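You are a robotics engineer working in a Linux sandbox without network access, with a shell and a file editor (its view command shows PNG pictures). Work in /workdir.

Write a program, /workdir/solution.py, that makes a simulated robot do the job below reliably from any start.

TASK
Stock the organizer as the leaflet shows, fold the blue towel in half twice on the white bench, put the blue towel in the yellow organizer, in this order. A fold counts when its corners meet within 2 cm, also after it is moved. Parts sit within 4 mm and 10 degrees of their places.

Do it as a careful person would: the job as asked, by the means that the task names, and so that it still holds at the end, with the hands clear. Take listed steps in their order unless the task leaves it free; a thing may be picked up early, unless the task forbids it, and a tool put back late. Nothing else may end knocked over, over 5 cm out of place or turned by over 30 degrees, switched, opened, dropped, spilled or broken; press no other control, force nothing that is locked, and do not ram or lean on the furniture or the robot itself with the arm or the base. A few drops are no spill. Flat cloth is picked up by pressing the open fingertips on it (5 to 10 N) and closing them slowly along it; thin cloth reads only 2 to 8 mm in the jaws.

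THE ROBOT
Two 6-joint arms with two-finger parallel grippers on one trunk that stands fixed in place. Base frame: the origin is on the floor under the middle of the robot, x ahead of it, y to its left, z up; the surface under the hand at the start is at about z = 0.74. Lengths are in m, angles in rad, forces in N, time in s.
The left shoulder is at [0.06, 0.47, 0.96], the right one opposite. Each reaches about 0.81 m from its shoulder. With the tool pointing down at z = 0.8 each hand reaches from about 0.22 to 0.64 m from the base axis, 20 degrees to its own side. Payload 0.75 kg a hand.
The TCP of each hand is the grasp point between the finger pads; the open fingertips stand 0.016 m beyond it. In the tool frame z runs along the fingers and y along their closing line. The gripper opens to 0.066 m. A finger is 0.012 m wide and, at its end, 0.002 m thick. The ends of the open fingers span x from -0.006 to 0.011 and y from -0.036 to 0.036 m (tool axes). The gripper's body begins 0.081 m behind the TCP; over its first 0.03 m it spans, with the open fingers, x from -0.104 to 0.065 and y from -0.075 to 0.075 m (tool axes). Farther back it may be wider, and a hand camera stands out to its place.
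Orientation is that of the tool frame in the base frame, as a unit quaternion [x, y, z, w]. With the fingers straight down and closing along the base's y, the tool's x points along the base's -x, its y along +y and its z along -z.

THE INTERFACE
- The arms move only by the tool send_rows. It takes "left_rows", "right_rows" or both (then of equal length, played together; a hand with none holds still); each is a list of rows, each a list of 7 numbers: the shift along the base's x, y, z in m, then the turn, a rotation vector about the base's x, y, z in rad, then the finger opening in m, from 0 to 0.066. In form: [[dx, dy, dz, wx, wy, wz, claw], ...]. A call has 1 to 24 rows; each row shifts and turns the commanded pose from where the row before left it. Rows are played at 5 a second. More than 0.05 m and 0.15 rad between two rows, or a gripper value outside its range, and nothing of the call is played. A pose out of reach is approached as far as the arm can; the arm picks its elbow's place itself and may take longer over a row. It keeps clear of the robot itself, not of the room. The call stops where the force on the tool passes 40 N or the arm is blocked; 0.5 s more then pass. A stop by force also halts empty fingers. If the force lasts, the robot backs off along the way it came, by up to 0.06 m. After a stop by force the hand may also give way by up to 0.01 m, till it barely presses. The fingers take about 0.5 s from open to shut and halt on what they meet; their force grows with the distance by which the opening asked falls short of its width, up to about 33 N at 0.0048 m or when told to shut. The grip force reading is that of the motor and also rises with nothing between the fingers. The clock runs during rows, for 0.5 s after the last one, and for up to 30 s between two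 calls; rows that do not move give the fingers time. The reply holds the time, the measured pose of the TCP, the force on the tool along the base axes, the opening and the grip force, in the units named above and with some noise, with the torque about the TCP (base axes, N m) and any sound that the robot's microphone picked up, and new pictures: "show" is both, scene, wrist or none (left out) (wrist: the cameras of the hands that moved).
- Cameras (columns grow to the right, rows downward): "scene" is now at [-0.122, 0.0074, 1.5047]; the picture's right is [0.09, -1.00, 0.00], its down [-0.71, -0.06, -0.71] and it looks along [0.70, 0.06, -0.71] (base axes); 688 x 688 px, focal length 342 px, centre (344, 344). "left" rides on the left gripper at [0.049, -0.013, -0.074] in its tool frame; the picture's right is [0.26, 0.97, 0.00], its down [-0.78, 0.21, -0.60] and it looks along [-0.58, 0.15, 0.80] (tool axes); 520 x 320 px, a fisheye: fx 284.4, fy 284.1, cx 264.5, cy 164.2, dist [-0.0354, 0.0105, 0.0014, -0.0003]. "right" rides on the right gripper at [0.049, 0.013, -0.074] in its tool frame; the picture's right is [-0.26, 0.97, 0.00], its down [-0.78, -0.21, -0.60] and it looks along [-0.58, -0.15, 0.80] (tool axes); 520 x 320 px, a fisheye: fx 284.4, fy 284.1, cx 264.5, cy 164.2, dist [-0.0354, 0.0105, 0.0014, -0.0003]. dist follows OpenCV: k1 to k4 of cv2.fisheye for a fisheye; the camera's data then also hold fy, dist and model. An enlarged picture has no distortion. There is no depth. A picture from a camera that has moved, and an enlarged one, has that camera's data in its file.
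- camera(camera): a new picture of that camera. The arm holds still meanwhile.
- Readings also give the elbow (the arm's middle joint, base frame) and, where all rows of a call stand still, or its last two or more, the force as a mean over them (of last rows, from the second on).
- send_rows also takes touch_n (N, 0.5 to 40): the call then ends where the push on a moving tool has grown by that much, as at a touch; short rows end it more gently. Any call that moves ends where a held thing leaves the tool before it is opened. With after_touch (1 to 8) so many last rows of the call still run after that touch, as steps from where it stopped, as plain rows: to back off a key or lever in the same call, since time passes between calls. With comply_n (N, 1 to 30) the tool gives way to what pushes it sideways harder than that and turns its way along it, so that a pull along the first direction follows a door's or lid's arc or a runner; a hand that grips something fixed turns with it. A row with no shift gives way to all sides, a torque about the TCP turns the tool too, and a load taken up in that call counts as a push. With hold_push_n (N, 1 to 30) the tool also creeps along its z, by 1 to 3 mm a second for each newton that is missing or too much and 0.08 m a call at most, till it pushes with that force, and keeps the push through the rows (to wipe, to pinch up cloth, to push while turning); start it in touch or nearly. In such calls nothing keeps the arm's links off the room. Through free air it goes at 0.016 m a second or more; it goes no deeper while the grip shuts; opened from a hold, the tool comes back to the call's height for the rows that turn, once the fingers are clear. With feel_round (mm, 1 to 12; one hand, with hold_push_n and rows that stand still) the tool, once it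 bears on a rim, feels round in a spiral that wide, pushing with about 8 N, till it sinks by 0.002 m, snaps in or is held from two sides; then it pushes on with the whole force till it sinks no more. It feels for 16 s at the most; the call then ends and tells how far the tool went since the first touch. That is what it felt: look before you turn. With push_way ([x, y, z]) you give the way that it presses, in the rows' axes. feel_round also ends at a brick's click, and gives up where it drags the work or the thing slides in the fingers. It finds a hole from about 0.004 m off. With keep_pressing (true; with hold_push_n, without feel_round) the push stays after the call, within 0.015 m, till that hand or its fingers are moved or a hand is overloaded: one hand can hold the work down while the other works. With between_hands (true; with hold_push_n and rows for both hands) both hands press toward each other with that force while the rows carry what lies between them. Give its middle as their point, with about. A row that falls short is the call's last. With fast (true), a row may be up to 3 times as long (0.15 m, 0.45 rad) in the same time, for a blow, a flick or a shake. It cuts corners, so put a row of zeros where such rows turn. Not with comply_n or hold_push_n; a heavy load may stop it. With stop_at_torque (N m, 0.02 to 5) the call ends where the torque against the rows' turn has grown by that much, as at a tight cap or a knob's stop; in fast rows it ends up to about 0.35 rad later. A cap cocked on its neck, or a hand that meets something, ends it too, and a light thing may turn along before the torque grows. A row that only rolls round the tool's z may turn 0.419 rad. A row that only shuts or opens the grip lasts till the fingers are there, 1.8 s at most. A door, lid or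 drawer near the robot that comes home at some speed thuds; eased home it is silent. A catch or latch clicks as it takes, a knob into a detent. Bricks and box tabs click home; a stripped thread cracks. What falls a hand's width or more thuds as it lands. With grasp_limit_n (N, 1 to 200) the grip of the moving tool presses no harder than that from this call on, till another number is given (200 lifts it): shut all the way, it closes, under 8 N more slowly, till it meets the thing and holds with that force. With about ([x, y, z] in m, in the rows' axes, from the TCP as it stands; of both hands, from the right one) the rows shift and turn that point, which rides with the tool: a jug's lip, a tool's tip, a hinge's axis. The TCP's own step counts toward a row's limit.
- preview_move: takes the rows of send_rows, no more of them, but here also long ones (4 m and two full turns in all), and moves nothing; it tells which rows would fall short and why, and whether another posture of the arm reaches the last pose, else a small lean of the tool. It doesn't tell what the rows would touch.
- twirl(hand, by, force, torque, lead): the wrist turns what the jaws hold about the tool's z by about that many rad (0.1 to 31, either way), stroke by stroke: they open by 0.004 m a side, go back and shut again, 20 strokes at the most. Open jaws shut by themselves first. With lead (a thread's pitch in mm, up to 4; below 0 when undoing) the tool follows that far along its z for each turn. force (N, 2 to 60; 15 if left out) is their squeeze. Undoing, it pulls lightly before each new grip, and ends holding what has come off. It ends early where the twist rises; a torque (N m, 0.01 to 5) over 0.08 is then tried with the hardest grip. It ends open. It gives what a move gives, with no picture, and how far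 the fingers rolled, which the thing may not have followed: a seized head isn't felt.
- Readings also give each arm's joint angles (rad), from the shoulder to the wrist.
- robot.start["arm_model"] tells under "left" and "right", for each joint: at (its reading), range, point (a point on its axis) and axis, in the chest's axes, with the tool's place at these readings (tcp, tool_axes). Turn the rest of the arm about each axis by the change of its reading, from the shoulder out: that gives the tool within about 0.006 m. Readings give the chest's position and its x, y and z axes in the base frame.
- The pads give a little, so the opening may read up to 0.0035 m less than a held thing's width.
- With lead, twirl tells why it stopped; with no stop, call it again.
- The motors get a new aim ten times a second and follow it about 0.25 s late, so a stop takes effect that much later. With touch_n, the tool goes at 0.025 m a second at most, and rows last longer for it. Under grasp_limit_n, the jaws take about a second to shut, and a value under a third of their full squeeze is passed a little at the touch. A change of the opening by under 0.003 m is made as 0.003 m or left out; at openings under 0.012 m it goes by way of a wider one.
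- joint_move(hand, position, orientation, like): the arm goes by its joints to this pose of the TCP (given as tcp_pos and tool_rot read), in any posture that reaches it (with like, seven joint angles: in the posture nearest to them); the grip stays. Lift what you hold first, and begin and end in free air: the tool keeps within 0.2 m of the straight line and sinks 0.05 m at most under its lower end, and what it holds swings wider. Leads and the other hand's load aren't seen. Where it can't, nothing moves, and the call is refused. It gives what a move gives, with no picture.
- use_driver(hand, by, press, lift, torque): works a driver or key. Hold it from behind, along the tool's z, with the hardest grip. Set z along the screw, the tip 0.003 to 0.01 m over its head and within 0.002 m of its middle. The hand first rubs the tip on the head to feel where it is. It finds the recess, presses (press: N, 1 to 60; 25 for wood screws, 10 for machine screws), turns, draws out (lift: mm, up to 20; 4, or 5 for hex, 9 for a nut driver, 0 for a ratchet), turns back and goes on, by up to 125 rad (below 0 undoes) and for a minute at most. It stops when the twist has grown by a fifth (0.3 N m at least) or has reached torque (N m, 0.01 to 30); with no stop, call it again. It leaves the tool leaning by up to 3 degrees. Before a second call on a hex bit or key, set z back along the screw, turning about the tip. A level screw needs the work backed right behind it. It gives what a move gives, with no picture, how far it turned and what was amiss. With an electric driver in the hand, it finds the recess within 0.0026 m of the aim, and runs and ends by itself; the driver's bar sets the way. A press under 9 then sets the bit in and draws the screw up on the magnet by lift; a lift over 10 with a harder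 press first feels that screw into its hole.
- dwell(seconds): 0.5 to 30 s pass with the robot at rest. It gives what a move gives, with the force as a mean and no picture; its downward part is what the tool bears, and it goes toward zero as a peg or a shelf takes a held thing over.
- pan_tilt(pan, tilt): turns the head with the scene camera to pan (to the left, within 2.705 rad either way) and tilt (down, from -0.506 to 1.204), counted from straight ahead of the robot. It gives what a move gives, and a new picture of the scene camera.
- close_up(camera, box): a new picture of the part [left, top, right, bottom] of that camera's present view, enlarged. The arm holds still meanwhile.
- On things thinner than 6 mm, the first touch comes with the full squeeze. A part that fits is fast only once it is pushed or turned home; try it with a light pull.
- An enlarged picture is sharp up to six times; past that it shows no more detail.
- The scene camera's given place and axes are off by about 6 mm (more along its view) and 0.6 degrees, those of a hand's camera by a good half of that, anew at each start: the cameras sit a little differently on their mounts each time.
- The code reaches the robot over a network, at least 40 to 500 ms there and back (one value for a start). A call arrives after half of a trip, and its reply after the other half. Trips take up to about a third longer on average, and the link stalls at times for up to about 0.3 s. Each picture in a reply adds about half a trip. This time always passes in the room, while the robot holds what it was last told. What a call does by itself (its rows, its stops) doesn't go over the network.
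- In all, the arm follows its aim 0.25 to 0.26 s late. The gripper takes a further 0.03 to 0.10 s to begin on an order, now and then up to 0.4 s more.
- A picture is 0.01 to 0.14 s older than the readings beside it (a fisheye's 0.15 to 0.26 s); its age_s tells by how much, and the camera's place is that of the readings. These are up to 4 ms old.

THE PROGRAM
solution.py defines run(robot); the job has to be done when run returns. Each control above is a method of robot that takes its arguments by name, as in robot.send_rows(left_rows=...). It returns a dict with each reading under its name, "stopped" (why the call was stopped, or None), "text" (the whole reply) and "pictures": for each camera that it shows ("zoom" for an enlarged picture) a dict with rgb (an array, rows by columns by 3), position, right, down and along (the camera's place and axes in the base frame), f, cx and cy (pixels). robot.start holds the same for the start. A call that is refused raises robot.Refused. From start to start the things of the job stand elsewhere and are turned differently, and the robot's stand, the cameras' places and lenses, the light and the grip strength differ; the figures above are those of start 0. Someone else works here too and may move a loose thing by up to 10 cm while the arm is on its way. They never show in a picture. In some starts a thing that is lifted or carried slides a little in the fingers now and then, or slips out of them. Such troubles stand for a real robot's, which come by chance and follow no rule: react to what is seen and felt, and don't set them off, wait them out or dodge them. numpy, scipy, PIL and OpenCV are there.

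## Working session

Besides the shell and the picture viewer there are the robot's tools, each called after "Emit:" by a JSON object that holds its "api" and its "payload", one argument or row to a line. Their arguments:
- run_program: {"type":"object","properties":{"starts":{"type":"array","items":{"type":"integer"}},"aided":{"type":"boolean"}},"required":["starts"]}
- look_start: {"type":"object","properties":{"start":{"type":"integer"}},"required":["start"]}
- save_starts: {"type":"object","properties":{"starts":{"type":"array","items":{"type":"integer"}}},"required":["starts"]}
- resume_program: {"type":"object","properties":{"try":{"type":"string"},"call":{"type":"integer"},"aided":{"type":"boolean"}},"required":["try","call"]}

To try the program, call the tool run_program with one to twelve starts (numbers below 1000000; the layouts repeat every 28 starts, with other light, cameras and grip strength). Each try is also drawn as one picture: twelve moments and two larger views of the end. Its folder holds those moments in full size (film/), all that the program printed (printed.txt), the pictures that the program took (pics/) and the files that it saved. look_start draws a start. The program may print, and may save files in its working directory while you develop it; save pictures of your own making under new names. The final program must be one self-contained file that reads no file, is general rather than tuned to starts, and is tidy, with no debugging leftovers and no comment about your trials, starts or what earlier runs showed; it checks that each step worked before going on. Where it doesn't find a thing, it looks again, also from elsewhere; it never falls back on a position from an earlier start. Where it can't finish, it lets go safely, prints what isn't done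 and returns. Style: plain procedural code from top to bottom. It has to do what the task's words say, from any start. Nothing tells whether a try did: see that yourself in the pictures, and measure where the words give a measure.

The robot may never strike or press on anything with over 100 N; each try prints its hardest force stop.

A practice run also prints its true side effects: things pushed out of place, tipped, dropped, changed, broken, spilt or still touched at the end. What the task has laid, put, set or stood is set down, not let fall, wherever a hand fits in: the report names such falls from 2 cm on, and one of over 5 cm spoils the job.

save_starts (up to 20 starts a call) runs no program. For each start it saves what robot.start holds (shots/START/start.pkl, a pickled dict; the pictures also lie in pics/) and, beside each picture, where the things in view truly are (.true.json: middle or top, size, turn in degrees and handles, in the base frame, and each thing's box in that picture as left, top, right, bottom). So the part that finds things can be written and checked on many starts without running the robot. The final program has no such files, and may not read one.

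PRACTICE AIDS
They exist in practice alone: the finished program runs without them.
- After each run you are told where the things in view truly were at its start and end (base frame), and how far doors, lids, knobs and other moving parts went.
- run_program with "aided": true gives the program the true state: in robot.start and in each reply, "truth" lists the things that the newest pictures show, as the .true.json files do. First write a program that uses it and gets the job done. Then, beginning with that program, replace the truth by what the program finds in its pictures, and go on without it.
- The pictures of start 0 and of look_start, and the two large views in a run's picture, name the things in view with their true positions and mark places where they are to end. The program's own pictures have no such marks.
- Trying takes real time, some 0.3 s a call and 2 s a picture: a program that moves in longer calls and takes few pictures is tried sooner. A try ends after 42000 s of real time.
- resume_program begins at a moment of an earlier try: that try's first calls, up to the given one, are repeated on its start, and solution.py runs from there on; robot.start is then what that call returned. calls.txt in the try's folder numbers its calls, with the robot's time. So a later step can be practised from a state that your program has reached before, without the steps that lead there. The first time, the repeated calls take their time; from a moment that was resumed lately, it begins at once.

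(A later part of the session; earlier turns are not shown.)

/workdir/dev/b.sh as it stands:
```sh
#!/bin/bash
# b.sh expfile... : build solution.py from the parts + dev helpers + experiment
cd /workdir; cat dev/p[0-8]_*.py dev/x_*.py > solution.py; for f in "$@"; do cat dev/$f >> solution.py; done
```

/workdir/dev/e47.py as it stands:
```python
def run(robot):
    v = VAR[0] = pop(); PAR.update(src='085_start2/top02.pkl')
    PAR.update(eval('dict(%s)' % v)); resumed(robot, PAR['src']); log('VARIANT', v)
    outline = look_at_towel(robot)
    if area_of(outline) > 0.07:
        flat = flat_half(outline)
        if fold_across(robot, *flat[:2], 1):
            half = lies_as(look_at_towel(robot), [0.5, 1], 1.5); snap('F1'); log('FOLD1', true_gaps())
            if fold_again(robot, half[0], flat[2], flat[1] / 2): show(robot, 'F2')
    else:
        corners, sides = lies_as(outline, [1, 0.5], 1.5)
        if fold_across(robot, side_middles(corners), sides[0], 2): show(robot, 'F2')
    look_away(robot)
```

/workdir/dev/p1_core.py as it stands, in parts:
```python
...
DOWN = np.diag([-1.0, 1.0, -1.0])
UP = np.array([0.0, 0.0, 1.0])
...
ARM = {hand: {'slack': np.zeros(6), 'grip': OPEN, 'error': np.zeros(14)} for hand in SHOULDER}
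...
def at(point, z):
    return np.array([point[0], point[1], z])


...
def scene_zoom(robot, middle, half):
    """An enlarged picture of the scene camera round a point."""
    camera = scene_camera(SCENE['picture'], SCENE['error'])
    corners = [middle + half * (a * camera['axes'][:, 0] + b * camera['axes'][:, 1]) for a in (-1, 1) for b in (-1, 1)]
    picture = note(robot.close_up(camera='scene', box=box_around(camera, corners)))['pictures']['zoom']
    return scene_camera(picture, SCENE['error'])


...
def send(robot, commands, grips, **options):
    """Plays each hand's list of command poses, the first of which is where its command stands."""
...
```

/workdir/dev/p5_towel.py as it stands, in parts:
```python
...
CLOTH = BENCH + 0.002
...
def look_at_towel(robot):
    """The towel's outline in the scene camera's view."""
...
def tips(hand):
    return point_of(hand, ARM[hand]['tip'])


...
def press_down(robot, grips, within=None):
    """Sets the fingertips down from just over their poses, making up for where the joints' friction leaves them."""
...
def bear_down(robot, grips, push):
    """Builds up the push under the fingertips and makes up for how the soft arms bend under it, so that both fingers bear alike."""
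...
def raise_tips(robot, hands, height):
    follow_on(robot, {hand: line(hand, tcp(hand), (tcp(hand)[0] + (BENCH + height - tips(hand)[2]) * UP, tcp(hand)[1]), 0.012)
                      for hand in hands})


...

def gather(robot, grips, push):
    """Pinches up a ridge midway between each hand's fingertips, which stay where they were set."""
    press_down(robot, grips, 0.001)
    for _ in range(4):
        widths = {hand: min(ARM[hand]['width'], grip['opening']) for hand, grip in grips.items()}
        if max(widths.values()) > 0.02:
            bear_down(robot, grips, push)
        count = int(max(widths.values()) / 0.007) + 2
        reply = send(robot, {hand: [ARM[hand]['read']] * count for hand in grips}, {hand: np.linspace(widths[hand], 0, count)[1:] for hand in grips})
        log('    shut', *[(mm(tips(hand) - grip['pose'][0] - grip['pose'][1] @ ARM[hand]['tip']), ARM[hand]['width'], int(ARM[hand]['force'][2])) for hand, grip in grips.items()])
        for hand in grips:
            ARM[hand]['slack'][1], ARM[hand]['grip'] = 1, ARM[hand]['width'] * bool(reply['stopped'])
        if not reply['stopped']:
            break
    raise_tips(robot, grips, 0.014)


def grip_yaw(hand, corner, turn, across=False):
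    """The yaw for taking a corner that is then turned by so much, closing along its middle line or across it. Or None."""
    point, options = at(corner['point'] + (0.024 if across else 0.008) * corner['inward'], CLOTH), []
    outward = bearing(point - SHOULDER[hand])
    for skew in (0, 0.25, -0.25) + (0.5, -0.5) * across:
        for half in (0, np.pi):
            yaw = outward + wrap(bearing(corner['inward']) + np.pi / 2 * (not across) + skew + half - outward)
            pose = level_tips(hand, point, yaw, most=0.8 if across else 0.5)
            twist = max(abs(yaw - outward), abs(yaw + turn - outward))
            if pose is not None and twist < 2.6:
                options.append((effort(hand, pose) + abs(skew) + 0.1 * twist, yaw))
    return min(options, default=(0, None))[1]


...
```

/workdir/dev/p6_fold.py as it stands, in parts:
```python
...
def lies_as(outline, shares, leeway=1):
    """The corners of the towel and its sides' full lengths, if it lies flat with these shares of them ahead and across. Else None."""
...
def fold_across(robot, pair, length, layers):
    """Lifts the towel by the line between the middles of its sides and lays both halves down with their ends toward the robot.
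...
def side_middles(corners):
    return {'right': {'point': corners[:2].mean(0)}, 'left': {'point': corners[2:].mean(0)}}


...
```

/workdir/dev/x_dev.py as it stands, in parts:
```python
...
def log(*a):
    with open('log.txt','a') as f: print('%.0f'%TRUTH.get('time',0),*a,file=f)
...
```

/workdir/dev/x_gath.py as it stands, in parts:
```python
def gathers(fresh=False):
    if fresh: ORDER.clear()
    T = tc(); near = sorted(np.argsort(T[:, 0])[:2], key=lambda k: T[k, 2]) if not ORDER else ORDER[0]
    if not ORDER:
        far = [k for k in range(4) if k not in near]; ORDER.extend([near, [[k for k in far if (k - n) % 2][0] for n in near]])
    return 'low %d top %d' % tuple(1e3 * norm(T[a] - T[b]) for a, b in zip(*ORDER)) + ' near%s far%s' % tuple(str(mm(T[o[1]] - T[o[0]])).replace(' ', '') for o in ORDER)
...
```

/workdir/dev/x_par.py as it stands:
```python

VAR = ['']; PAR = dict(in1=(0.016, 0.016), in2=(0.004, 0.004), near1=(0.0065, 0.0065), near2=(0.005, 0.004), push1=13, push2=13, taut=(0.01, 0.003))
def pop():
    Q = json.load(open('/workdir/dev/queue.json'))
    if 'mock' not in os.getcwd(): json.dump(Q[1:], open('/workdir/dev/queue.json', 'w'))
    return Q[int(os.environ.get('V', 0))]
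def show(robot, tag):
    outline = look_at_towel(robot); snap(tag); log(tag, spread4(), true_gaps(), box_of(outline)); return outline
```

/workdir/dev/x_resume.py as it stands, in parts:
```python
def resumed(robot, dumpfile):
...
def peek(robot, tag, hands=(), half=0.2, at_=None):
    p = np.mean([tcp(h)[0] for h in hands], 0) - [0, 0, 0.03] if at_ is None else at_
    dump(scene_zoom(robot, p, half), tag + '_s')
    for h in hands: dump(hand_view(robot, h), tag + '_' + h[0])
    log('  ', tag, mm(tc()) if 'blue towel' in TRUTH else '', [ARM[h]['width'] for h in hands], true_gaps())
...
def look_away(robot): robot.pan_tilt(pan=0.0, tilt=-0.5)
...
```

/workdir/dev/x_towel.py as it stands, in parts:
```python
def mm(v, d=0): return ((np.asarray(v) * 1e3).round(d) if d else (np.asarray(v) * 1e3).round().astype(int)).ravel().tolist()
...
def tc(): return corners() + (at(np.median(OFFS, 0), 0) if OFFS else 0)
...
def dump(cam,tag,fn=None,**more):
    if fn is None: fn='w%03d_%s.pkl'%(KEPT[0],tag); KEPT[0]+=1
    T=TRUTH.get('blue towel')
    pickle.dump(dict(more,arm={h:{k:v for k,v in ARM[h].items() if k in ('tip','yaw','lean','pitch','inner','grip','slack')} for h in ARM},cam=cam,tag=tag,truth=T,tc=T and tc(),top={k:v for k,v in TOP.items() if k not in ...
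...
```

```bash
cd /workdir/dev; cat e49.py; cat e28.py; cat x_resume.py; cat r.sh
```

```text
def run(robot):
    v = VAR[0] = pop(); PAR.update(src='085_start2/top04.pkl')
    PAR.update(eval('dict(%s)' % v)); resumed(robot, PAR['src']); log('VARIANT', v)
    look_at_towel(robot); gathers(True)
    for push, step, lean, opening, off in PAR['trials']:
        T = tc(); near, far = T[ORDER[0][0]][:2], T[ORDER[1][0]][:2]
        ahead = unit(far - near); along = np.array([-ahead[1], ahead[0]])
        grips = {'left': side_grip('left', (near + far) / 2 - 0.02 * along + off * ahead, along, opening, lean)}
        hover(robot, grips, None); log('TRIAL', push, step, lean, opening, off, gathers())
        press_down(robot, grips); bear_down(robot, grips, push); t0 = TRUTH['time']
        count = int(opening / step) + 2; still = [ARM['left']['read']]
        reply = send(robot, {'left': still * count}, {'left': np.linspace(opening, 0, count)[1:]})
        dump(scene_zoom(robot, tips('left'), 0.18), 'shut_s')
        log('   closed in %.1f' % (TRUTH['time'] - t0), ARM['left']['width'], int(ARM['left']['force'][2]), gathers())
        send(robot, {'left': still * 5}, {'left': np.linspace(0.01, opening, 4)}, hold_push_n=8, push_way=[0, 0, -1])
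        ARM['left']['slack'][1] = 1; raise_tips(robot, ['left'], 0.03)
    log('END', gathers()); look_away(robot)

def run(robot):
    begin(robot); LIMIT[0] = TRUTH['time'] + 560; k = (0, 1, 2, 3, 4, 6, 7, 8, 9, 13, 21, 23).index(start_no())
    PAR.update(open1=0.05, push1=13, open2=(0.05, 0.058)[k % 2], push2=(17, 23)[k // 2 % 2]); log('PAR', PAR)
    try:
        look_over_bench(robot); back = make_room(robot)
        for n in NIPPLES: n.update(state='seated', middle=seat_of(n), axis=UP)
        TOP['towel'] = False; TOP['heights'] = widened(height_map(), 0.012)
        while fold_towel(robot):
            if LIMIT[0] - TRUTH['time'] < 60: LIMIT[0] = TRUTH['time'] + 60
            ok = put_towel_in(robot); log('IN', ok, spread4()); corner_dumps(robot, 'Tc')
            inspect(robot, tc().mean(0)[:2], bearing(TOWEL['middle'] - tc().mean(0)[:2]), 'T', ['right', 'left'])
    except GiveUp as e: log('GIVEUP', e)
    look_away(robot)

def resumed(robot, dumpfile):
    note(robot.start); note(robot.dwell(seconds=0.5))
    A,S,V=pickle.load(open('/workdir/cache/cal%d.pkl'%start_no(),'rb')); SCENE.update(S)
    for h in ARM: ARM[h]['error']=A[h]['error']; ARM[h]['fingers']=A[h]['fingers']; ARM[h]['grip']=min(ARM[h]['width'],OPEN)
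    SCENE['picture']=note(robot.camera(camera='scene'))['pictures']['scene']
    D=pickle.load(open('/workdir/runs/'+dumpfile,'rb')); TOP.update(D['top']); ORGANIZER.update(D['org']); LEAFLET.update(D['leaf'])
    WHITE.update(scene=white_of(SCENE['bench']), left=white_of(V['left']), right=white_of(V['right']))
    OFFS.append((D['tc'][0]-np.array(D['truth']['own_corners'])[0])[:2]); TOWEL['middle']=D['tc'].mean(0)[:2]
    for n in NIPPLES: n.update(state='seated', middle=seat_of(n), axis=UP)
    TOP['towel'] = False; TOP['heights'] = widened(height_map(), 0.012)
def peek(robot, tag, hands=(), half=0.2, at_=None):
    p = np.mean([tcp(h)[0] for h in hands], 0) - [0, 0, 0.03] if at_ is None else at_
    dump(scene_zoom(robot, p, half), tag + '_s')
    for h in hands: dump(hand_view(robot, h), tag + '_' + h[0])
    log('  ', tag, mm(tc()) if 'blue towel' in TRUTH else '', [ARM[h]['width'] for h in hands], true_gaps())
def tell(robot, corner, tag, hands):
    def rel(p): return str(mm((p[:2] - corner[:2]) @ rot_z(corner[2])[:2, :2]) + mm(p[2] - BENCH)).replace(' ', '')
    dump(scene_zoom(robot, on_organizer((-0.06, -0.07), CLOTH + 0.02, corner), 0.17), tag + '_s')
    for h in hands: dump(hand_view(robot, h), tag + '_' + h[0])
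    log('      ' + tag, *[rel(tips(h)) for h in ARM if 'tip' in ARM[h]], '|', *[rel(p) for p in (tc() if 'blue towel' in TRUTH else [])])
def spread4():
    if 'blue towel' not in TRUTH: return ''
    T = tc(); return 'MAX %d' % (1e3 * norm(T[:, None] - T).max())
def from_above(robot, outline, tag, hand='left'):
    middle = at(box_of(outline)[0], CLOTH); yaw = bearing(middle - SHOULDER[hand]); axes = tool(yaw, -0.3)
    mount = ARM[hand]['camera']; position = middle + [0, 0, 0.27] - 0.08 * at(heading(yaw), 0) - axes @ mount['pos']
    while not reaches(hand, position, axes) and position[0] > 0.2:
        position = position - 0.01 * at(heading(yaw), 0); axes = rot(-0.035 * at(heading(yaw + np.pi / 2), 0)) @ axes
    move(robot, hand, position, axes, 0.048, grip=OPEN); dump(hand_view(robot, hand), tag + '_above')
def look_away(robot): robot.pan_tilt(pan=0.0, tilt=-0.5)
def corner_dumps(robot, tag):
    if 'blue towel' not in TRUTH: return
    T = tc(); done = []
    for p in T[np.argsort(T[:, 2])]:
        if any(norm(p - q) < 0.1 for q in done): continue
        done.append(p); dump(scene_zoom(robot, at(p[:2] + 0.02 * unit(TOWEL['middle'] - p[:2]), CLOTH), 0.065), tag)
def pair_gap():
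    T = tc(); D = norm(T[:, None] - T) + np.eye(4); return D.min(1).max()
def inspect(robot, point, inward, tag, hands, side=False):
    for hand in hands:
        mount = ARM[hand]['camera']; P = at(point + 0.012 * heading(inward), CLOTH + 0.004); out = bearing(P - SHOULDER[hand]); opts = []
        for yaw in out + np.arange(-2.2, 2.21, 0.2):
            for lean in np.arange(-0.3, 0.71, 0.1):
                axes = tool(yaw, lean); pos = P - axes @ (mount['pos'] + 0.155 * rays(mount, np.array([264., 85])))
                if reaches(hand, pos, axes, 0.57) and pos[2] > BENCH + 0.06: opts.append((0.3 * abs(wrap(yaw - inward)) + abs(lean + 0.1), pos, axes))
        if not opts: continue
        _, pos, axes = min(opts, key=lambda o: o[0])
        move_through(robot, hand, [(at(pos, 0.9), axes), (pos, axes)], 0.048, grip=OPEN); dump(hand_view(robot, hand), tag + '_top')
        for k, (yaw, lean) in enumerate(((inward + 0.5, 0.85), (inward, 0.5)) if side else ()):
            axes = tool(yaw, lean); pos = at(point - 0.03 * heading(yaw), BENCH + 0.04)
            if reaches(hand, pos, axes): move(robot, hand, pos, axes, 0.048); dump(hand_view(robot, hand), tag + '_low%d' % k)
            else: log('   no low view', k)
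        return
#!/bin/bash
cd /workdir; d=$(ls -d runs/$1_start* | head -n 1); s=${d##*start}; date +%H:%M; cut -c1-170 $d/log.txt | grep -v "over\|aimed\|bear\|fit \|side edge\|  gap \|span"
shift; a=""; for t in "$@"; do a="$a $s:$t"; done; python3 dev/mm.py ${d:5:3} 4 380 $a 2>&1 | tail -n 3
```

```bash
cd /workdir/dev; python3 - <<'E'
s=open('p5_towel.py').read()
a=s.index('def gather(robot'); b=s.index('def grip_yaw')
s=s[:a]+'''def gather(robot, grips, push):
    """Pinches up a ridge midway between each hand's fingertips. Shut in one go, they take the lower layer too."""
    press_down(robot, grips, 0.001)
    bear_down(robot, grips, push)
    for _ in range(3):
        reply = send(robot, {hand: [ARM[hand]['read']] * 2 for hand in grips}, {hand: [0] for hand in grips})
        log('    shut', *[(mm(tips(hand) - grip['pose'][0] - grip['pose'][1] @ ARM[hand]['tip']), ARM[hand]['width'], int(ARM[hand]['force'][2])) for hand, grip in grips.items()])
        if not reply['stopped']:
            break
    for hand in grips:
        ARM[hand]['slack'][1], ARM[hand]['grip'] = 1, 0
    raise_tips(robot, grips, 0.014)


'''+s[b:]
open('p5_towel.py','w').write(s)
E
sed -i "s/in2=(0.004, 0.004), near1=(0.0065, 0.0065), near2=(0.005, 0.004)/in2=(0.018, 0.018), near1=(0.001, 0.001), near2=(0, 0)/" x_par.py
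grep -n "def send" -A48 p1_core.py
echo '["src=\"085_start2/top04.pkl\",push2=14"]' > queue.json; ./b.sh e47.py
```

```text
256:def send(robot, commands, grips, **options):
257-    """Plays each hand's list of command poses, the first of which is where its command stands."""
258-    rows = {hand: [] for hand in commands}
259-    for k in range(1, len(next(iter(commands.values())))):
260-        steps = {hand: np.r_[poses[k][0] - poses[k - 1][0], turn_between(poses[k - 1][1], poses[k][1])]
261-                 for hand, poses in commands.items()}
262-        parts = int(max(max(norm(s[:3]) / 0.049, norm(s[3:]) / 0.147) for s in steps.values()) / (3 if 'fast' in options else 1)) + 1
263-        if 'fast' in options and parts > 1: log('      SPLIT row', parts, [mm(s) for s in steps.values()])  #dev
264-        for hand, step in steps.items():
265-            rows[hand] += [[*map(float, step / parts), float(grips[hand][k - 1])]] * parts
266-    count = len(next(iter(rows.values())))
267-    for first in range(0, count, 24):
268-        asked = {hand + '_rows': rows[hand][first:first + 24] for hand in rows}
269-        asked.update({name: value for name, value in options.items() if name != 'show' or first + 24 >= count})
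270-        reply = note(robot.send_rows(**asked))
271-        for hand in rows:
272-            ARM[hand]['grip'] = asked[hand + '_rows'][-1][6]
273-        if reply['stopped']:
274-            break
275-    return reply
276-
277-
278-def follow(robot, paths, grip=None, **options):
279-    """Moves each hand through its true poses, with the command leading the joints by their friction."""
280-    count = max(map(len, paths.values()))
281-    commands, grips = {}, {}
282-    for hand, path in paths.items():
283-        arm = ARM[hand]
284-        q = inverse(hand, *arm['read'])
285-        commands[hand] = [forward(hand, q + lead(q, arm['slack']))]
286-        for pose in path + path[-1:] * (count - len(path)):
287-            before, q = q, read_joints(hand, pose)
288-            arm['slack'] = np.clip(arm['slack'] + (q - before) / 0.0015, -1, 1)
289-            commands[hand].append(forward(hand, q + lead(q, arm['slack'])))
290-        grips[hand] = np.broadcast_to(arm['grip'] if grip is None else grip, count)
291-    return send(robot, commands, grips, **options)
292-
293-
294-def move(robot, hand, position, axes, step=0.035, **options):
295-    return follow(robot, {hand: line(hand, tcp(hand), (np.array(position, float), axes), step)}, **options)
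296-
297-
298-def move_through(robot, hand, poses, step=0.035, **options):
299-    path = [tcp(hand)]
300-    for pose in poses:
301-        path += line(hand, path[-1], pose, step)
302-    return follow(robot, {hand: path[1:]}, **options)
303-
304-
```

Emit:
{"api": "resume_program", "payload": {
  "try": "085_start2",
  "call": 94,
  "aided": true
}}

```text
start 2: the program ran to its end; ended at 238 s after 32 calls; force stops 0; side effects: none; picture: runs/103_start2/film.png
truly, at the start (base frame, m): yellow organizer middle [0.496, -0.048, 0.755], turned -92.0 degrees; brass pipe nipple middle [0.428, -0.571, 0.759], turned -101.0 degrees; brass pipe nipple middle [0.574, -0.489, 0.765], turned -70.0 degrees; brass pipe nipple middle [0.501, -0.33, 0.772], turned 42.0 degrees; brass pipe nipple middle [0.412, -0.303, 0.778], turned -93.0 degrees; brass pipe nipple middle [0.498, -0.497, 0.784], turned -75.0 degrees; brass pipe nipple middle [0.469, -0.414, 0.791], turned -71.0 degrees; black pipe nipple middle [0.575, -0.31, 0.759], turned -9.0 degrees; black pipe nipple middle [0.295, -0.163, 0.765], turned -162.0 degrees; black pipe nipple middle [0.402, -0.382, 0.772], turned 151.0 degrees; black pipe nipple middle [0.494, -0.55, 0.778], turned 115.0 degrees; black pipe nipple middle [0.408, -0.444, 0.784], turned 148.0 degrees; black pipe nipple middle [0.682, -0.489, 0.791], turned -122.0 degrees; blue towel middle [0.528, 0.185, 0.757], its own corners [[0.49, 0.174, 0.741], [0.49, 0.097, 0.776], [0.531, 0.08, 0.779], [0.66, 0.287, 0.741]], 37% lying open; white bench top [0.595, 0.015, 0.74], turned -90.0 degrees; yellow organizer top [0.551, -0.05, 0.744], turned -92.0 degrees
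truly, at the end (base frame, m): yellow organizer middle [0.504, -0.237, 0.755], turned -84.0 degrees; brass pipe nipple middle [0.574, -0.489, 0.765], turned -70.0 degrees; brass pipe nipple middle [0.505, -0.376, 0.772], turned 28.0 degrees; brass pipe nipple middle [0.423, -0.384, 0.778], turned -96.0 degrees; brass pipe nipple middle [0.498, -0.497, 0.784], turned -75.0 degrees; brass pipe nipple middle [0.469, -0.414, 0.791], turned -71.0 degrees; black pipe nipple middle [0.583, -0.37, 0.759], turned -18.0 degrees; black pipe nipple middle [0.295, -0.163, 0.765], turned -162.0 degrees; black pipe nipple middle [0.4, -0.39, 0.772], turned 144.0 degrees; black pipe nipple middle [0.494, -0.55, 0.778], turned 115.0 degrees; black pipe nipple middle [0.408, -0.444, 0.784], turned 148.0 degrees; black pipe nipple middle [0.682, -0.489, 0.791], turned -122.0 degrees; blue towel middle [0.351, 0.08, 0.749], its own corners [[0.308, 0.194, 0.741], [0.303, 0.18, 0.741], [0.346, 0.121, 0.741], [0.242, 0.073, 0.741]], 32% lying open; white bench top [0.595, 0.015, 0.74], turned -90.0 degrees; yellow organizer top [0.558, -0.231, 0.744], turned -84.0 degrees
```

```bash
cd /workdir; dev/r.sh 103 pinched_s pinched_l pinched_r hang_s gap_s landed_s 0; grep "bear\|aimed" runs/103_start2/log.txt
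```

```text
22:48
190 VARIANT src="085_start2/top04.pkl",push2=14
196   first low 294 top 293 near[-2,1,1] far[-3,4,1]
201     down ([-1, 2, -1], [10, 14, -4]) ([1, 1, 1], [8, -2, 7])
214   SLOW 5.7 time: 213.8 | left_tcp_pos: [0.3928, 0.1443, 0.7578] | left_tool_rot: [0.711, 0.691, -0.078, 0.105] | left_wrist_force: [3.6, -0.8, 18.9] | left_mean force
214     shut ([3, 1, -1], 0.0028, 18) ([6, 2, 0], 0.0057, 16)
215   gathered low 281 top 229 near[47,34,-1] far[-4,2,1]
215    middle 2 [-5, -15, 3] [-2, 15, 4] [0.26, 0.6] [134] [164] [0.0027, 0.0052]
217    pinched [278, 179, 741, 506, 174, 742, 510, 173, 741, 231, 145, 742] [0.0027, 0.0052] 3-0[-47,-34,1] 1-2[-4,1,1]
220    hang [362, 196, 788, 368, 185, 772, 431, 120, 741, 304, 93, 742] [] 0-1[-6,11,16]
228    landed [302, 195, 741, 297, 179, 741, 339, 120, 741, 238, 70, 741] [] 1-0[-5,-16,0]
236 TOP 0 F2 0.32 [302, 194, 741, 297, 180, 741, 340, 121, 741, 236, 73, 741]
236 F2 MAX 137 1-0[-5,-14,0] (array([0.3385, 0.087 ]), 0.20830723643302917, 0.20153506100177765, np.float64(1.5279066500713885))
200     aimed [-1, 1, 3]
200     aimed [0, -1, 5]
201     bear ([-1, 2, -1], [-14], 7) ([1, 1, 1], [-2], 8)
202     bear ([2, 0, -2], [18], 16) ([2, 2, 0], [-5], 13)
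204     bear ([1, 0, -2], [8], 17) ([3, 3, 0], [-4], 18)
205     bear ([1, 0, -2], [1], 20) ([3, 3, 0], [-4], 17)
207     bear ([1, 0, -2], [-5], 19) ([3, 3, 0], [-4], 17)
```

View /workdir/view/a.png

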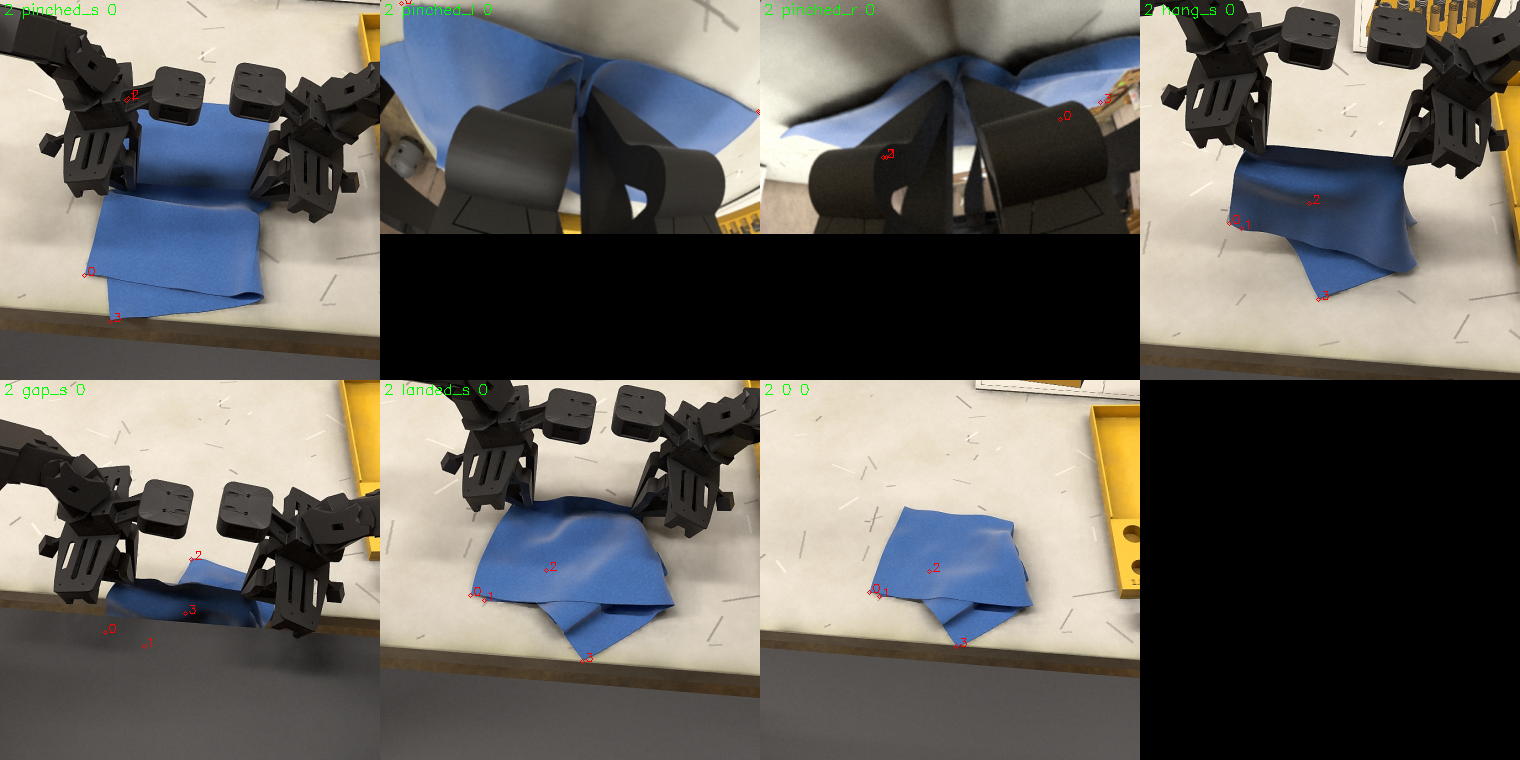

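```bash
cd /workdir; grep SLOW runs/103_start2/log.txt | cut -c1-1500; tail -n 22 runs/103_start2/calls.txt | cut -c1-330; grep -n "SLOW" dev/*.py | head -3; cut -c1-200 runs/102_start2/log.txt
```

```text
214   SLOW 5.7 time: 213.8 | left_tcp_pos: [0.3928, 0.1443, 0.7578] | left_tool_rot: [0.711, 0.691, -0.078, 0.105] | left_wrist_force: [3.6, -0.8, 18.9] | left_mean force: [3.24, -0.98, 18.59] | left_moment: [0.21, 0.22, -0.04] | left_grip_width: 0.0028 | left_gripper_force: 13.3 | left_joi
105 203.6 s send_rows
106 205.1 s send_rows
107 206.6 s send_rows
108 208.1 s send_rows
109 213.8 s send_rows
110 214.9 s send_rows
111 215.1 s close_up
112 216.1 s send_rows
113 217.3 s send_rows
114 219.7 s send_rows
115 219.8 s close_up
116 222.1 s send_rows
117 223.4 s dwell
118 224.9 s send_rows
119 225.1 s close_up
120 227.8 s send_rows
121 227.9 s close_up
122 229.6 s send_rows
123 231.2 s send_rows
124 235.6 s send_rows
125 235.7 s close_up
126 238.1 s pan_tilt
dev/x_dev.py:34:    if n<5 and r['time']-t0>5.5 and not o.get('hold_push_n') and not o.get('touch_n'): log('  SLOW %.1f'%(r['time']-t0),r['text'][:260].replace('\n',' | '))
190 VARIANT trials=[(13,0.1,0.25,0.05,0),(28,0.1,0.25,0.05,0.016),(28,0.008,0.25,0.05,-0.016),(6,0.1,0.25,0.05,0.033),(13,0.1,0,0.066,-0.033)]
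195 TRIAL 13 0.1 0.25 0.05 0 low 294 top 293 near[-2,1,1] far[-3,4,1]
197     down ([3, -4, -1], [-11, -13, -2])
197     bear ([3, -4, -1], [13], 9)
199     bear ([3, -3, -1], [3], 14)
201    closed in 1.9 0.0032 19 low 242 top 238 near[-1,1,2] far[-5,4,1]
205 TRIAL 28 0.1 0.25 0.05 0.016 low 285 top 285 near[-3,-1,2] far[-3,4,1]
208     down ([2, -1, -1], [-8, -6, -3])
208     bear ([2, -1, -1], [6], 12)
209     bear ([1, -1, -2], [9], 22)
210     bear ([1, -1, -2], [9], 37)
212     bear ([1, -1, -2], [4], 36)
213   STOP row 2 (left hand): the force on the tool passed its limit at 40 N (the  [3.7, -1.7, 4.1] [-0.4, 0.1, -1.4]
213     bear ([1, -2, -1], [4], 4)
218    closed in 3.5 0.0036 22 low 244 top 244 near[-9,0,0] far[-9,5,1]
223 TRIAL 28 0.008 0.25 0.05 -0.016 low 273 top 279 near[-7,-2,1] far[-1,3,1]
226     down ([4, -3, -1], [-12, -12, 2])
226     bear ([4, -3, -1], [12], 12)
227     bear ([4, -3, -1], [5], 24)
229     bear ([4, -3, -2], [6], 33)
230   STOP row 4 (left hand): the force on the tool passed its limit at 40 N (the  [0.9, -0.8, 4.8] [-0.7, -0.1, -0.5]
230     bear ([4, -4, -1], [5], 4)
232     bear ([10, -9, -1], [27], 28)
235   STOP row 3 (left hand): the held thing left the tool; the commanded pose is  [2.2, -1.4, 3.5] [0.6, -0.5, -0.7]
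235    closed in 1.9 0.0286 3 low 250 top 254 near[-4,1,2] far[0,2,1]
240 TRIAL 6 0.1 0.25 0.05 0.033 low 277 top 281 near[-4,0,2] far[0,2,1]
243     down ([2, -1, -2], [-11, -10, 0])
243     bear ([2, -1, -2], [11], 11)
244     bear ([1, 0, -1], [7], 10)
246     bear ([0, 1, -1], [-8], 11)
247     bear ([0, 1, -1], [-5], 10)
249     bear ([1, 0, -1], [0], 10)
251    closed in 2.1 0.0022 12 low 247 top 233 near[4,4,0] far[-10,3,1]
256 TRIAL 13 0.1 0 0.066 -0.033 low 261 top 260 near[5,5,0] far[3,1,2]
259     down ([1, -1, -1], [-7, 1, 1])
259     bear ([1, -1, -1], [0], 11)
260     bear ([1, -2, -2], [8], 14)
262     bear ([1, -2, -2], [6], 17)
263     bear ([1, -2, -2], [0], 15)
266    closed in 2.7 0.0046 15 low 212 top 199 near[15,8,0] far[2,2,2]
270 END low 265 top 254 near[14,9,-1] far[3,2,2]
```

```bash
cd /workdir/dev; cat e48.py; grep -n "grasp_limit" p*.py x_*.py | cut -c1-160; sed -n 20,45p x_dev.py | cut -c1-250
```

```text
def gather1(robot, grips, push):
    press_down(robot, grips, 0.001)
    for _ in range(4):
        widths = {hand: min(ARM[hand]['width'], grip['opening']) for hand, grip in grips.items()}
        if max(widths.values()) > 0.02:
            bear_down(robot, grips, push)
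        count = int(max(widths.values()) / PAR['step']) + 2
        reply = send(robot, {hand: [ARM[hand]['read']] * (count + 1) for hand in grips}, {hand: np.r_[np.linspace(widths[hand], 0, count)[1:], 0] for hand in grips},
                     hold_push_n=push, push_way=[0, 0, -1])
        log('    shut', *[(mm(tips(hand) - grip['pose'][0] - grip['pose'][1] @ ARM[hand]['tip']), ARM[hand]['width'], int(ARM[hand]['force'][2])) for hand, grip in grips.items()])
        for hand in grips:
            ARM[hand]['slack'][1], ARM[hand]['grip'] = 1, ARM[hand]['width'] * bool(reply['stopped'])
        if not reply['stopped']:
            break
def gather(robot, grips, push):
    along = heading(grips['right']['yaw']); ahead = np.array([along[1], -along[0]])
    before = tc().mean(0)[:2]
    gather1(robot, {'right': dict(grips['right'], opening=PAR['ro'])}, PAR['rp'])
    raise_tips(robot, ['right'], PAR['rz'])
    peek(robot, 'seed', ['left'], at_=at(before - [0, 0.06], CLOTH), half=0.18); log('   ', gathers(), mm(tc().mean(0)[:2] - before), ARM['right']['width'])
    point = grips['left']['pose'][0] + grips['left']['pose'][1] @ low_tip(grips['left']['pose'][1])
    shift = (tc().mean(0)[:2] - before) @ ahead * ahead
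    beyond = edge_in(hand_view(robot, 'left'), point[:2] + shift + PAR['in2'][0] * along, bearing(along), BENCH + 0.005)
    shift = shift + (beyond or 0) * along; log('    shift', mm(shift))
    left = {'left': dict(grips['left'], pose=(grips['left']['pose'][0] + at(shift, 0), grips['left']['pose'][1]))}
    gather1(robot, left, push)
    raise_tips(robot, ['left'], 0.014); log('   ', gathers(), ARM['left']['width'], ARM['right']['width'])
    if ARM['left']['width'] < PAR.get('thin', 0.003):
        peek(robot, 'pinched', list(ARM)); look_away(robot); raise SystemExit
def run(robot):
    try: go(robot)
    except SystemExit: pass
def go(robot):
    v = VAR[0] = pop(); PAR.update(src='085_start2/top04.pkl', ro=0.05, rp=11, rz=0.025, in2=(0.032, 0.002), near2=(0, 0), step=0.007)
    PAR.update(eval('dict(%s)' % v)); resumed(robot, PAR['src']); log('VARIANT', v)
    corners, sides = lies_as(look_at_towel(robot), [1, 0.5], 1.5)
    if fold_across(robot, side_middles(corners), sides[0], 2): show(robot, 'F2')
    look_away(robot)
        pic = note(robot.pan_tilt(pan=0.08, tilt=0.85))['pictures']['scene']
        A,S,V=pickle.load(open(fn,'rb')); SCENE.update(S); SCENE['picture']=pic
        for h in ARM: ARM[h]['error']=A[h]['error']; ARM[h]['fingers']=A[h]['fingers']
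        return V
    t0=time.time(); V=calibrate(robot); log('cal',time.time()-t0,[len(V[h]) for h in V],SCENE['error'],[ARM[h]['error'] for h in ARM])
    pickle.dump((ARM,SCENE,V),open(fn,'wb')); pickle.dump(TRUTH,open(fn.replace('cal','truth'),'wb'))
    follow(robot, {hand: line(hand, tcp(hand), (tcp(hand)[0]+[0,0,0.1],tool(0)), 0.045) for hand in ARM})
    follow(robot, {hand: line(hand, tcp(hand), parked(hand), 0.045) for hand in ARM})
    return V
def corners(): return np.array(TRUTH['blue towel']['own_corners'])

_send=send
def send(robot,commands,grips,**o):
    t0=TRUTH.get('time',0); r=_send(robot,commands,grips,**o); n=len(next(iter(commands.values())))
    if n<5 and r['time']-t0>5.5 and not o.get('hold_push_n') and not o.get('touch_n'): log('  SLOW %.1f'%(r['time']-t0),r['text'][:260].replace('\n',' | '))
    if r['stopped']: log('  STOP',r['stopped'][11:82],r['left_wrist_force'],r['right_wrist_force'])
    return r
SHOT=[0]
def truth_box():
    o=TRUTH['yellow organizer']; a=np.radians(o['yaw']+90)
    return {'middle':np.array(o['centre'][:2]),'yaw':a}
KEPT=[0]
def keep(tag,hand,view,nipple,held=None):
    cam={k:v for k,v in view.items() if k not in('colour','classes')}
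    pickle.dump(dict(tag=tag,hand=hand,cam=cam,mount=ARM[hand]['camera']|{'rgb':None},pose=tcp(hand),width=ARM[hand]['width'],k=NIPPLES.index(nipple) if False else [n is nipple for n in NIPPLES].index(True),held=held,nipples=[dict(n) for n in NIPPLES
def log_truth():
```

```bash
cd /workdir/dev; cat > e50.py <<'E'
def snatch(robot, grips, push):
    press_down(robot, grips, 0.001)
    bear_down(robot, grips, push)
    t0 = TRUTH['time']
    reply = send(robot, {hand: [(np.zeros(3), DOWN), (-PAR['dz'] * UP, DOWN)] for hand in grips}, {hand: [0] for hand in grips})
    for _ in range(2):
        log('    shut %.1f' % (TRUTH['time'] - t0), *[(mm(tips(hand) - grip['pose'][0] - grip['pose'][1] @ ARM[hand]['tip']), ARM[hand]['width'], int(ARM[hand]['force'][2])) for hand, grip in grips.items()])
        if max(ARM[hand]['width'] for hand in grips) < 0.007: break
        reply = send(robot, {hand: [ARM[hand]['read']] * 2 for hand in grips}, {hand: [0] for hand in grips})
    for hand in grips:
        ARM[hand]['slack'][1], ARM[hand]['grip'] = 1, 0
def gather(robot, grips, push):
    before = tc().mean(0)[:2]
    for k in range(3):
        snatch(robot, {'left': grips['left']}, push)
        peek(robot, 'seed', ['left', 'right'], at_=at(before - [0, 0.06], CLOTH), half=0.18); log('   ', gathers(), mm(tc().mean(0)[:2] - before), ARM['left']['width'])
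        if ARM['left']['width'] > 0.003: break
        send(robot, {'left': [ARM['left']['read']] * 5}, {'left': np.linspace(0.01, 0.05, 4)}, hold_push_n=8, push_way=[0, 0, -1])
        ARM['left']['slack'][1] = 1; raise_tips(robot, ['left'], 0.03); dump(scene_zoom(robot, at(before - [0, 0.06], CLOTH), 0.18), 'undone'); log('  undone', gathers())
    else:
        look_away(robot); raise SystemExit
    raise_tips(robot, ['left'], PAR['lz'])
    snatch(robot, {'right': grips['right']}, push)
    raise_tips(robot, grips, 0.014)
def run(robot):
    try: go(robot)
    except SystemExit: pass
def go(robot):
    v = VAR[0] = pop(); PAR.update(src='085_start2/top04.pkl', dz=0.001, lz=0.008, push2=14)
    PAR.update(eval('dict(%s)' % v)); resumed(robot, PAR['src']); log('VARIANT', v)
    corners, sides = lies_as(look_at_towel(robot), [1, 0.5], 1.5)
    if fold_across(robot, side_middles(corners), sides[0], 2): show(robot, 'F2')
    look_away(robot)
E
echo '["in2=(0.02,0.018)"]' > queue.json; ./b.sh e50.py
```

```text
(no output)
```

Emit:
{"api": "resume_program", "payload": {
  "try": "085_start2",
  "call": 94,
  "aided": true
}}

```text
start 2: the program ran to its end; ended at 243 s after 42 calls; force stops 0; side effects: none; picture: runs/104_start2/film.png
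truly, at the start (base frame, m): yellow organizer middle [0.496, -0.048, 0.755], turned -92.0 degrees; brass pipe nipple middle [0.428, -0.571, 0.759], turned -101.0 degrees; brass pipe nipple middle [0.574, -0.489, 0.765], turned -70.0 degrees; brass pipe nipple middle [0.501, -0.33, 0.772], turned 42.0 degrees; brass pipe nipple middle [0.412, -0.303, 0.778], turned -93.0 degrees; brass pipe nipple middle [0.498, -0.497, 0.784], turned -75.0 degrees; brass pipe nipple middle [0.469, -0.414, 0.791], turned -71.0 degrees; black pipe nipple middle [0.575, -0.31, 0.759], turned -9.0 degrees; black pipe nipple middle [0.295, -0.163, 0.765], turned -162.0 degrees; black pipe nipple middle [0.402, -0.382, 0.772], turned 151.0 degrees; black pipe nipple middle [0.494, -0.55, 0.778], turned 115.0 degrees; black pipe nipple middle [0.408, -0.444, 0.784], turned 148.0 degrees; black pipe nipple middle [0.682, -0.489, 0.791], turned -122.0 degrees; blue towel middle [0.528, 0.185, 0.757], its own corners [[0.49, 0.174, 0.741], [0.49, 0.097, 0.776], [0.531, 0.08, 0.779], [0.66, 0.287, 0.741]], 37% lying open; white bench top [0.595, 0.015, 0.74], turned -90.0 degrees; yellow organizer top [0.551, -0.05, 0.744], turned -92.0 degrees
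truly, at the end (base frame, m): yellow organizer middle [0.504, -0.237, 0.755], turned -84.0 degrees; brass pipe nipple middle [0.574, -0.489, 0.765], turned -70.0 degrees; brass pipe nipple middle [0.505, -0.376, 0.772], turned 28.0 degrees; brass pipe nipple middle [0.423, -0.384, 0.778], turned -96.0 degrees; brass pipe nipple middle [0.498, -0.497, 0.784], turned -75.0 degrees; brass pipe nipple middle [0.469, -0.414, 0.791], turned -71.0 degrees; black pipe nipple middle [0.583, -0.37, 0.759], turned -18.0 degrees; black pipe nipple middle [0.295, -0.163, 0.765], turned -162.0 degrees; black pipe nipple middle [0.4, -0.39, 0.772], turned 144.0 degrees; black pipe nipple middle [0.494, -0.55, 0.778], turned 115.0 degrees; black pipe nipple middle [0.408, -0.444, 0.784], turned 148.0 degrees; black pipe nipple middle [0.682, -0.489, 0.791], turned -122.0 degrees; blue towel middle [0.366, 0.101, 0.747], its own corners [[0.291, 0.167, 0.745], [0.314, 0.182, 0.741], [0.294, 0.18, 0.741], [0.289, 0.168, 0.743]], 26% lying open; white bench top [0.595, 0.015, 0.74], turned -90.0 degrees; yellow organizer top [0.558, -0.231, 0.744], turned -84.0 degrees
```

```bash
cd /workdir; dev/r.sh 104 seed_s seed_l pinched_s pinched_r hang_s gap_s landed_s 0; grep "bear" runs/104_start2/log.txt
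```

```text
22:50
190 VARIANT in2=(0.02,0.018)
196   first low 294 top 293 near[-2,1,1] far[-3,4,1]
199     down ([-1, -1, -1], [-7, 5, -6])
206     shut 2.4 ([-3, 0, -1], 0.0116, 21)
207     shut 3.3 ([-3, 0, -1], 0.0116, 21)
210    seed [252, 175, 743, 496, 200, 743, 506, 199, 742, 253, 175, 741] [0.0116, 0.0504] 1-2[-10,1,1] 0-3[-1,0,2]
210     low 254 top 245 near[-1,0,2] far[-10,1,1] [-7, 21] 0.0116
216     down ([-1, 1, 0], [4, -1, 3])
218     shut 0.9 ([0, 3, 0], 0.0218, 12)
219     shut 1.8 ([1, 2, 1], 0.0064, 12)
220   gathered low 257 top 248 near[1,-3,2] far[-9,1,1]
220    middle 2 [-8, -15, 7] [-3, 15, 6] [0.26, 0.6] [134] [164] [0.0036, 0.0018]
222    pinched [248, 148, 743, 491, 200, 743, 500, 199, 742, 247, 151, 741] [0.0036, 0.0018] 1-2[-9,1,1] 0-3[1,-3,2]
225    hang [359, 165, 764, 384, 184, 773, 390, 185, 758, 362, 168, 756] [] 1-0[25,19,9] 0-2[-31,-20,6] 1-2[-6,-1,15] 0-3[-3,-3,8] 1-3[22,16,17] 2-3[28,17,2]
233    landed [283, 163, 744, 303, 178, 741, 284, 176, 741, 280, 163, 742] [] 0-1[-20,-15,3] 2-1[-19,-2,0] 3-1[-23,-15,1] 0-2[-1,-13,3] 3-2[-4,-13,1] 0-3[3,0,2]
241 TOP 0 F2 0.26 [285, 166, 745, 308, 181, 741, 288, 179, 741, 283, 167, 743]
241 F2 MAX 28 0-1[-23,-15,4] 2-1[-20,-2,0] 3-1[-25,-14,2] 0-2[-3,-13,4] 3-2[-5,-12,2] 0-3[2,-1,2] (array([0.3686, 0.099 ]), 0.1721283495426178, 0.16179880499839783, np.fl
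199     bear ([-1, -1, -1], [-5], 7)
200     bear ([-1, -1, -1], [8], 14)
202     bear ([-1, -1, -1], [5], 17)
203     bear ([-2, 0, -1], [-1], 17)
216     bear ([-1, 1, 0], [-1], 8)
217     bear ([0, 2, 0], [-2], 12)
```

View /workdir/view/a.png

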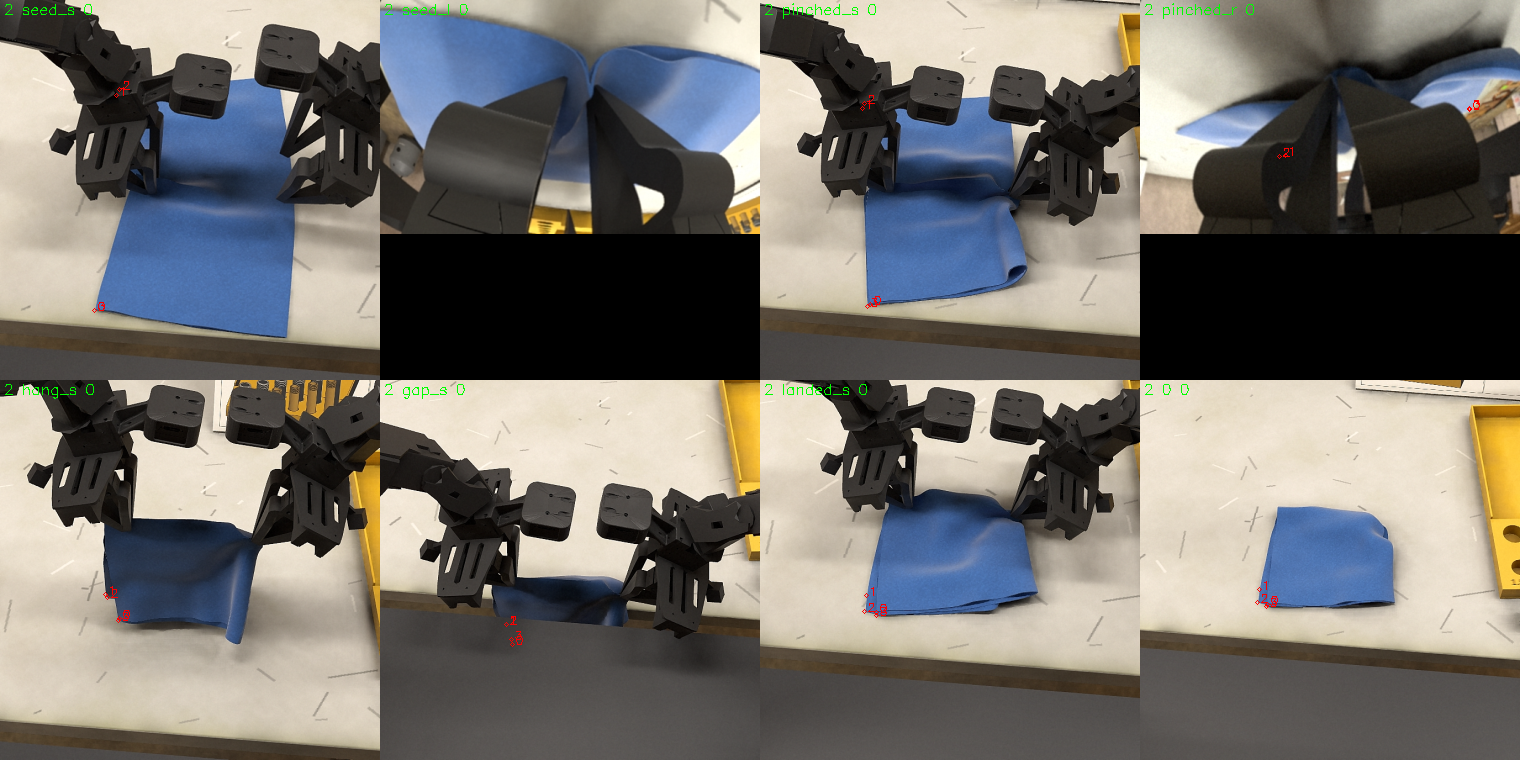

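```bash
cd /workdir/dev; python3 - <<'E'
s=open('e50.py').read()
s=s.replace("""    reply = send(robot, {hand: [(np.zeros(3), DOWN), (-PAR['dz'] * UP, DOWN)] for hand in grips}, {hand: [0] for hand in grips})
""","""    reply = send(robot, {hand: [(z * UP, DOWN) for z in PAR['zs']] for hand in grips}, {hand: [0] * 9 for hand in grips})
""").replace("dz=0.001,","zs=(0, 0.001, 0.002, 0.003, 0.005, 0.007),")
open('e50.py','w').write(s)
E
echo '["in2=(0.02,0.003),push2=13"]' > queue.json; ./b.sh e50.py
```

```text
(no output)
```

Emit:
{"api": "resume_program", "payload": {
  "try": "085_start2",
  "call": 94,
  "aided": true
}}

```text
start 2: the program ran to its end; ended at 222 s after 25 calls; force stops 0; side effects: none; picture: runs/105_start2/film.png
truly, at the start (base frame, m): yellow organizer middle [0.496, -0.048, 0.755], turned -92.0 degrees; brass pipe nipple middle [0.428, -0.571, 0.759], turned -101.0 degrees; brass pipe nipple middle [0.574, -0.489, 0.765], turned -70.0 degrees; brass pipe nipple middle [0.501, -0.33, 0.772], turned 42.0 degrees; brass pipe nipple middle [0.412, -0.303, 0.778], turned -93.0 degrees; brass pipe nipple middle [0.498, -0.497, 0.784], turned -75.0 degrees; brass pipe nipple middle [0.469, -0.414, 0.791], turned -71.0 degrees; black pipe nipple middle [0.575, -0.31, 0.759], turned -9.0 degrees; black pipe nipple middle [0.295, -0.163, 0.765], turned -162.0 degrees; black pipe nipple middle [0.402, -0.382, 0.772], turned 151.0 degrees; black pipe nipple middle [0.494, -0.55, 0.778], turned 115.0 degrees; black pipe nipple middle [0.408, -0.444, 0.784], turned 148.0 degrees; black pipe nipple middle [0.682, -0.489, 0.791], turned -122.0 degrees; blue towel middle [0.528, 0.185, 0.757], its own corners [[0.49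, 0.174, 0.741], [0.49, 0.097, 0.776], [0.531, 0.08, 0.779], [0.66, 0.287, 0.741]], 37% lying open; white bench top [0.595, 0.015, 0.74], turned -90.0 degrees; yellow organizer top [0.551, -0.05, 0.744], turned -92.0 degrees
truly, at the end (base frame, m): yellow organizer middle [0.504, -0.237, 0.755], turned -84.0 degrees; brass pipe nipple middle [0.574, -0.489, 0.765], turned -70.0 degrees; brass pipe nipple middle [0.498, -0.497, 0.784], turned -75.0 degrees; brass pipe nipple middle [0.469, -0.414, 0.791], turned -71.0 degrees; blue towel middle [0.391, 0.108, 0.743], its own corners [[0.256, 0.178, 0.743], [0.502, 0.208, 0.741], [0.524, 0.202, 0.745], [0.257, 0.178, 0.741]], 50% lying open; white bench top [0.595, 0.015, 0.74], turned -90.0 degrees; leaflet middle [0.797, -0.116, 0.873], turned -91.0 degrees
```

```bash
cd /workdir; dev/r.sh 105 seed_s seed_l pinched_s pinched_r hang_s gap_s landed_s 0; grep "bear" runs/105_start2/log.txt
```

```text
22:53
190 VARIANT in2=(0.02,0.003),push2=13
196   first low 294 top 293 near[-2,1,1] far[-3,4,1]
199     down ([0, -1, -1], [1, -2, -6])
204     shut 1.7 ([-1, -2, -1], 0.0055, 9)
206    seed [256, 176, 743, 499, 190, 741, 522, 183, 744, 257, 176, 741] [0.0053, 0.0504] 2-1[23,-7,3] 0-3[-1,0,2]
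206     low 265 top 243 near[-1,0,2] far[-23,7,-3] [0, 15] 0.0053
212     down ([0, 0, -1], [-5, -8, -1])
215     shut 1.7 ([1, -1, -1], 0.0, 5)
    D=pickle.load(open(f,'rb')); c=D['cam']; im=c['rgb'][...,::-1].copy(); sc=size/max(im.shape[:2])
                  ~~~~^^^^^^^^
FileNotFoundError: [Errno 2] No such file or directory: '/workdir/runs/105_start2/top00.pkl'
199     bear ([0, -1, -1], [2], 8)
200     bear ([2, -2, -2], [8], 14)
202     bear ([2, -2, -2], [4], 15)
212     bear ([0, 0, -1], [-8], 10)
213     bear ([0, 1, -1], [-3], 11)
```

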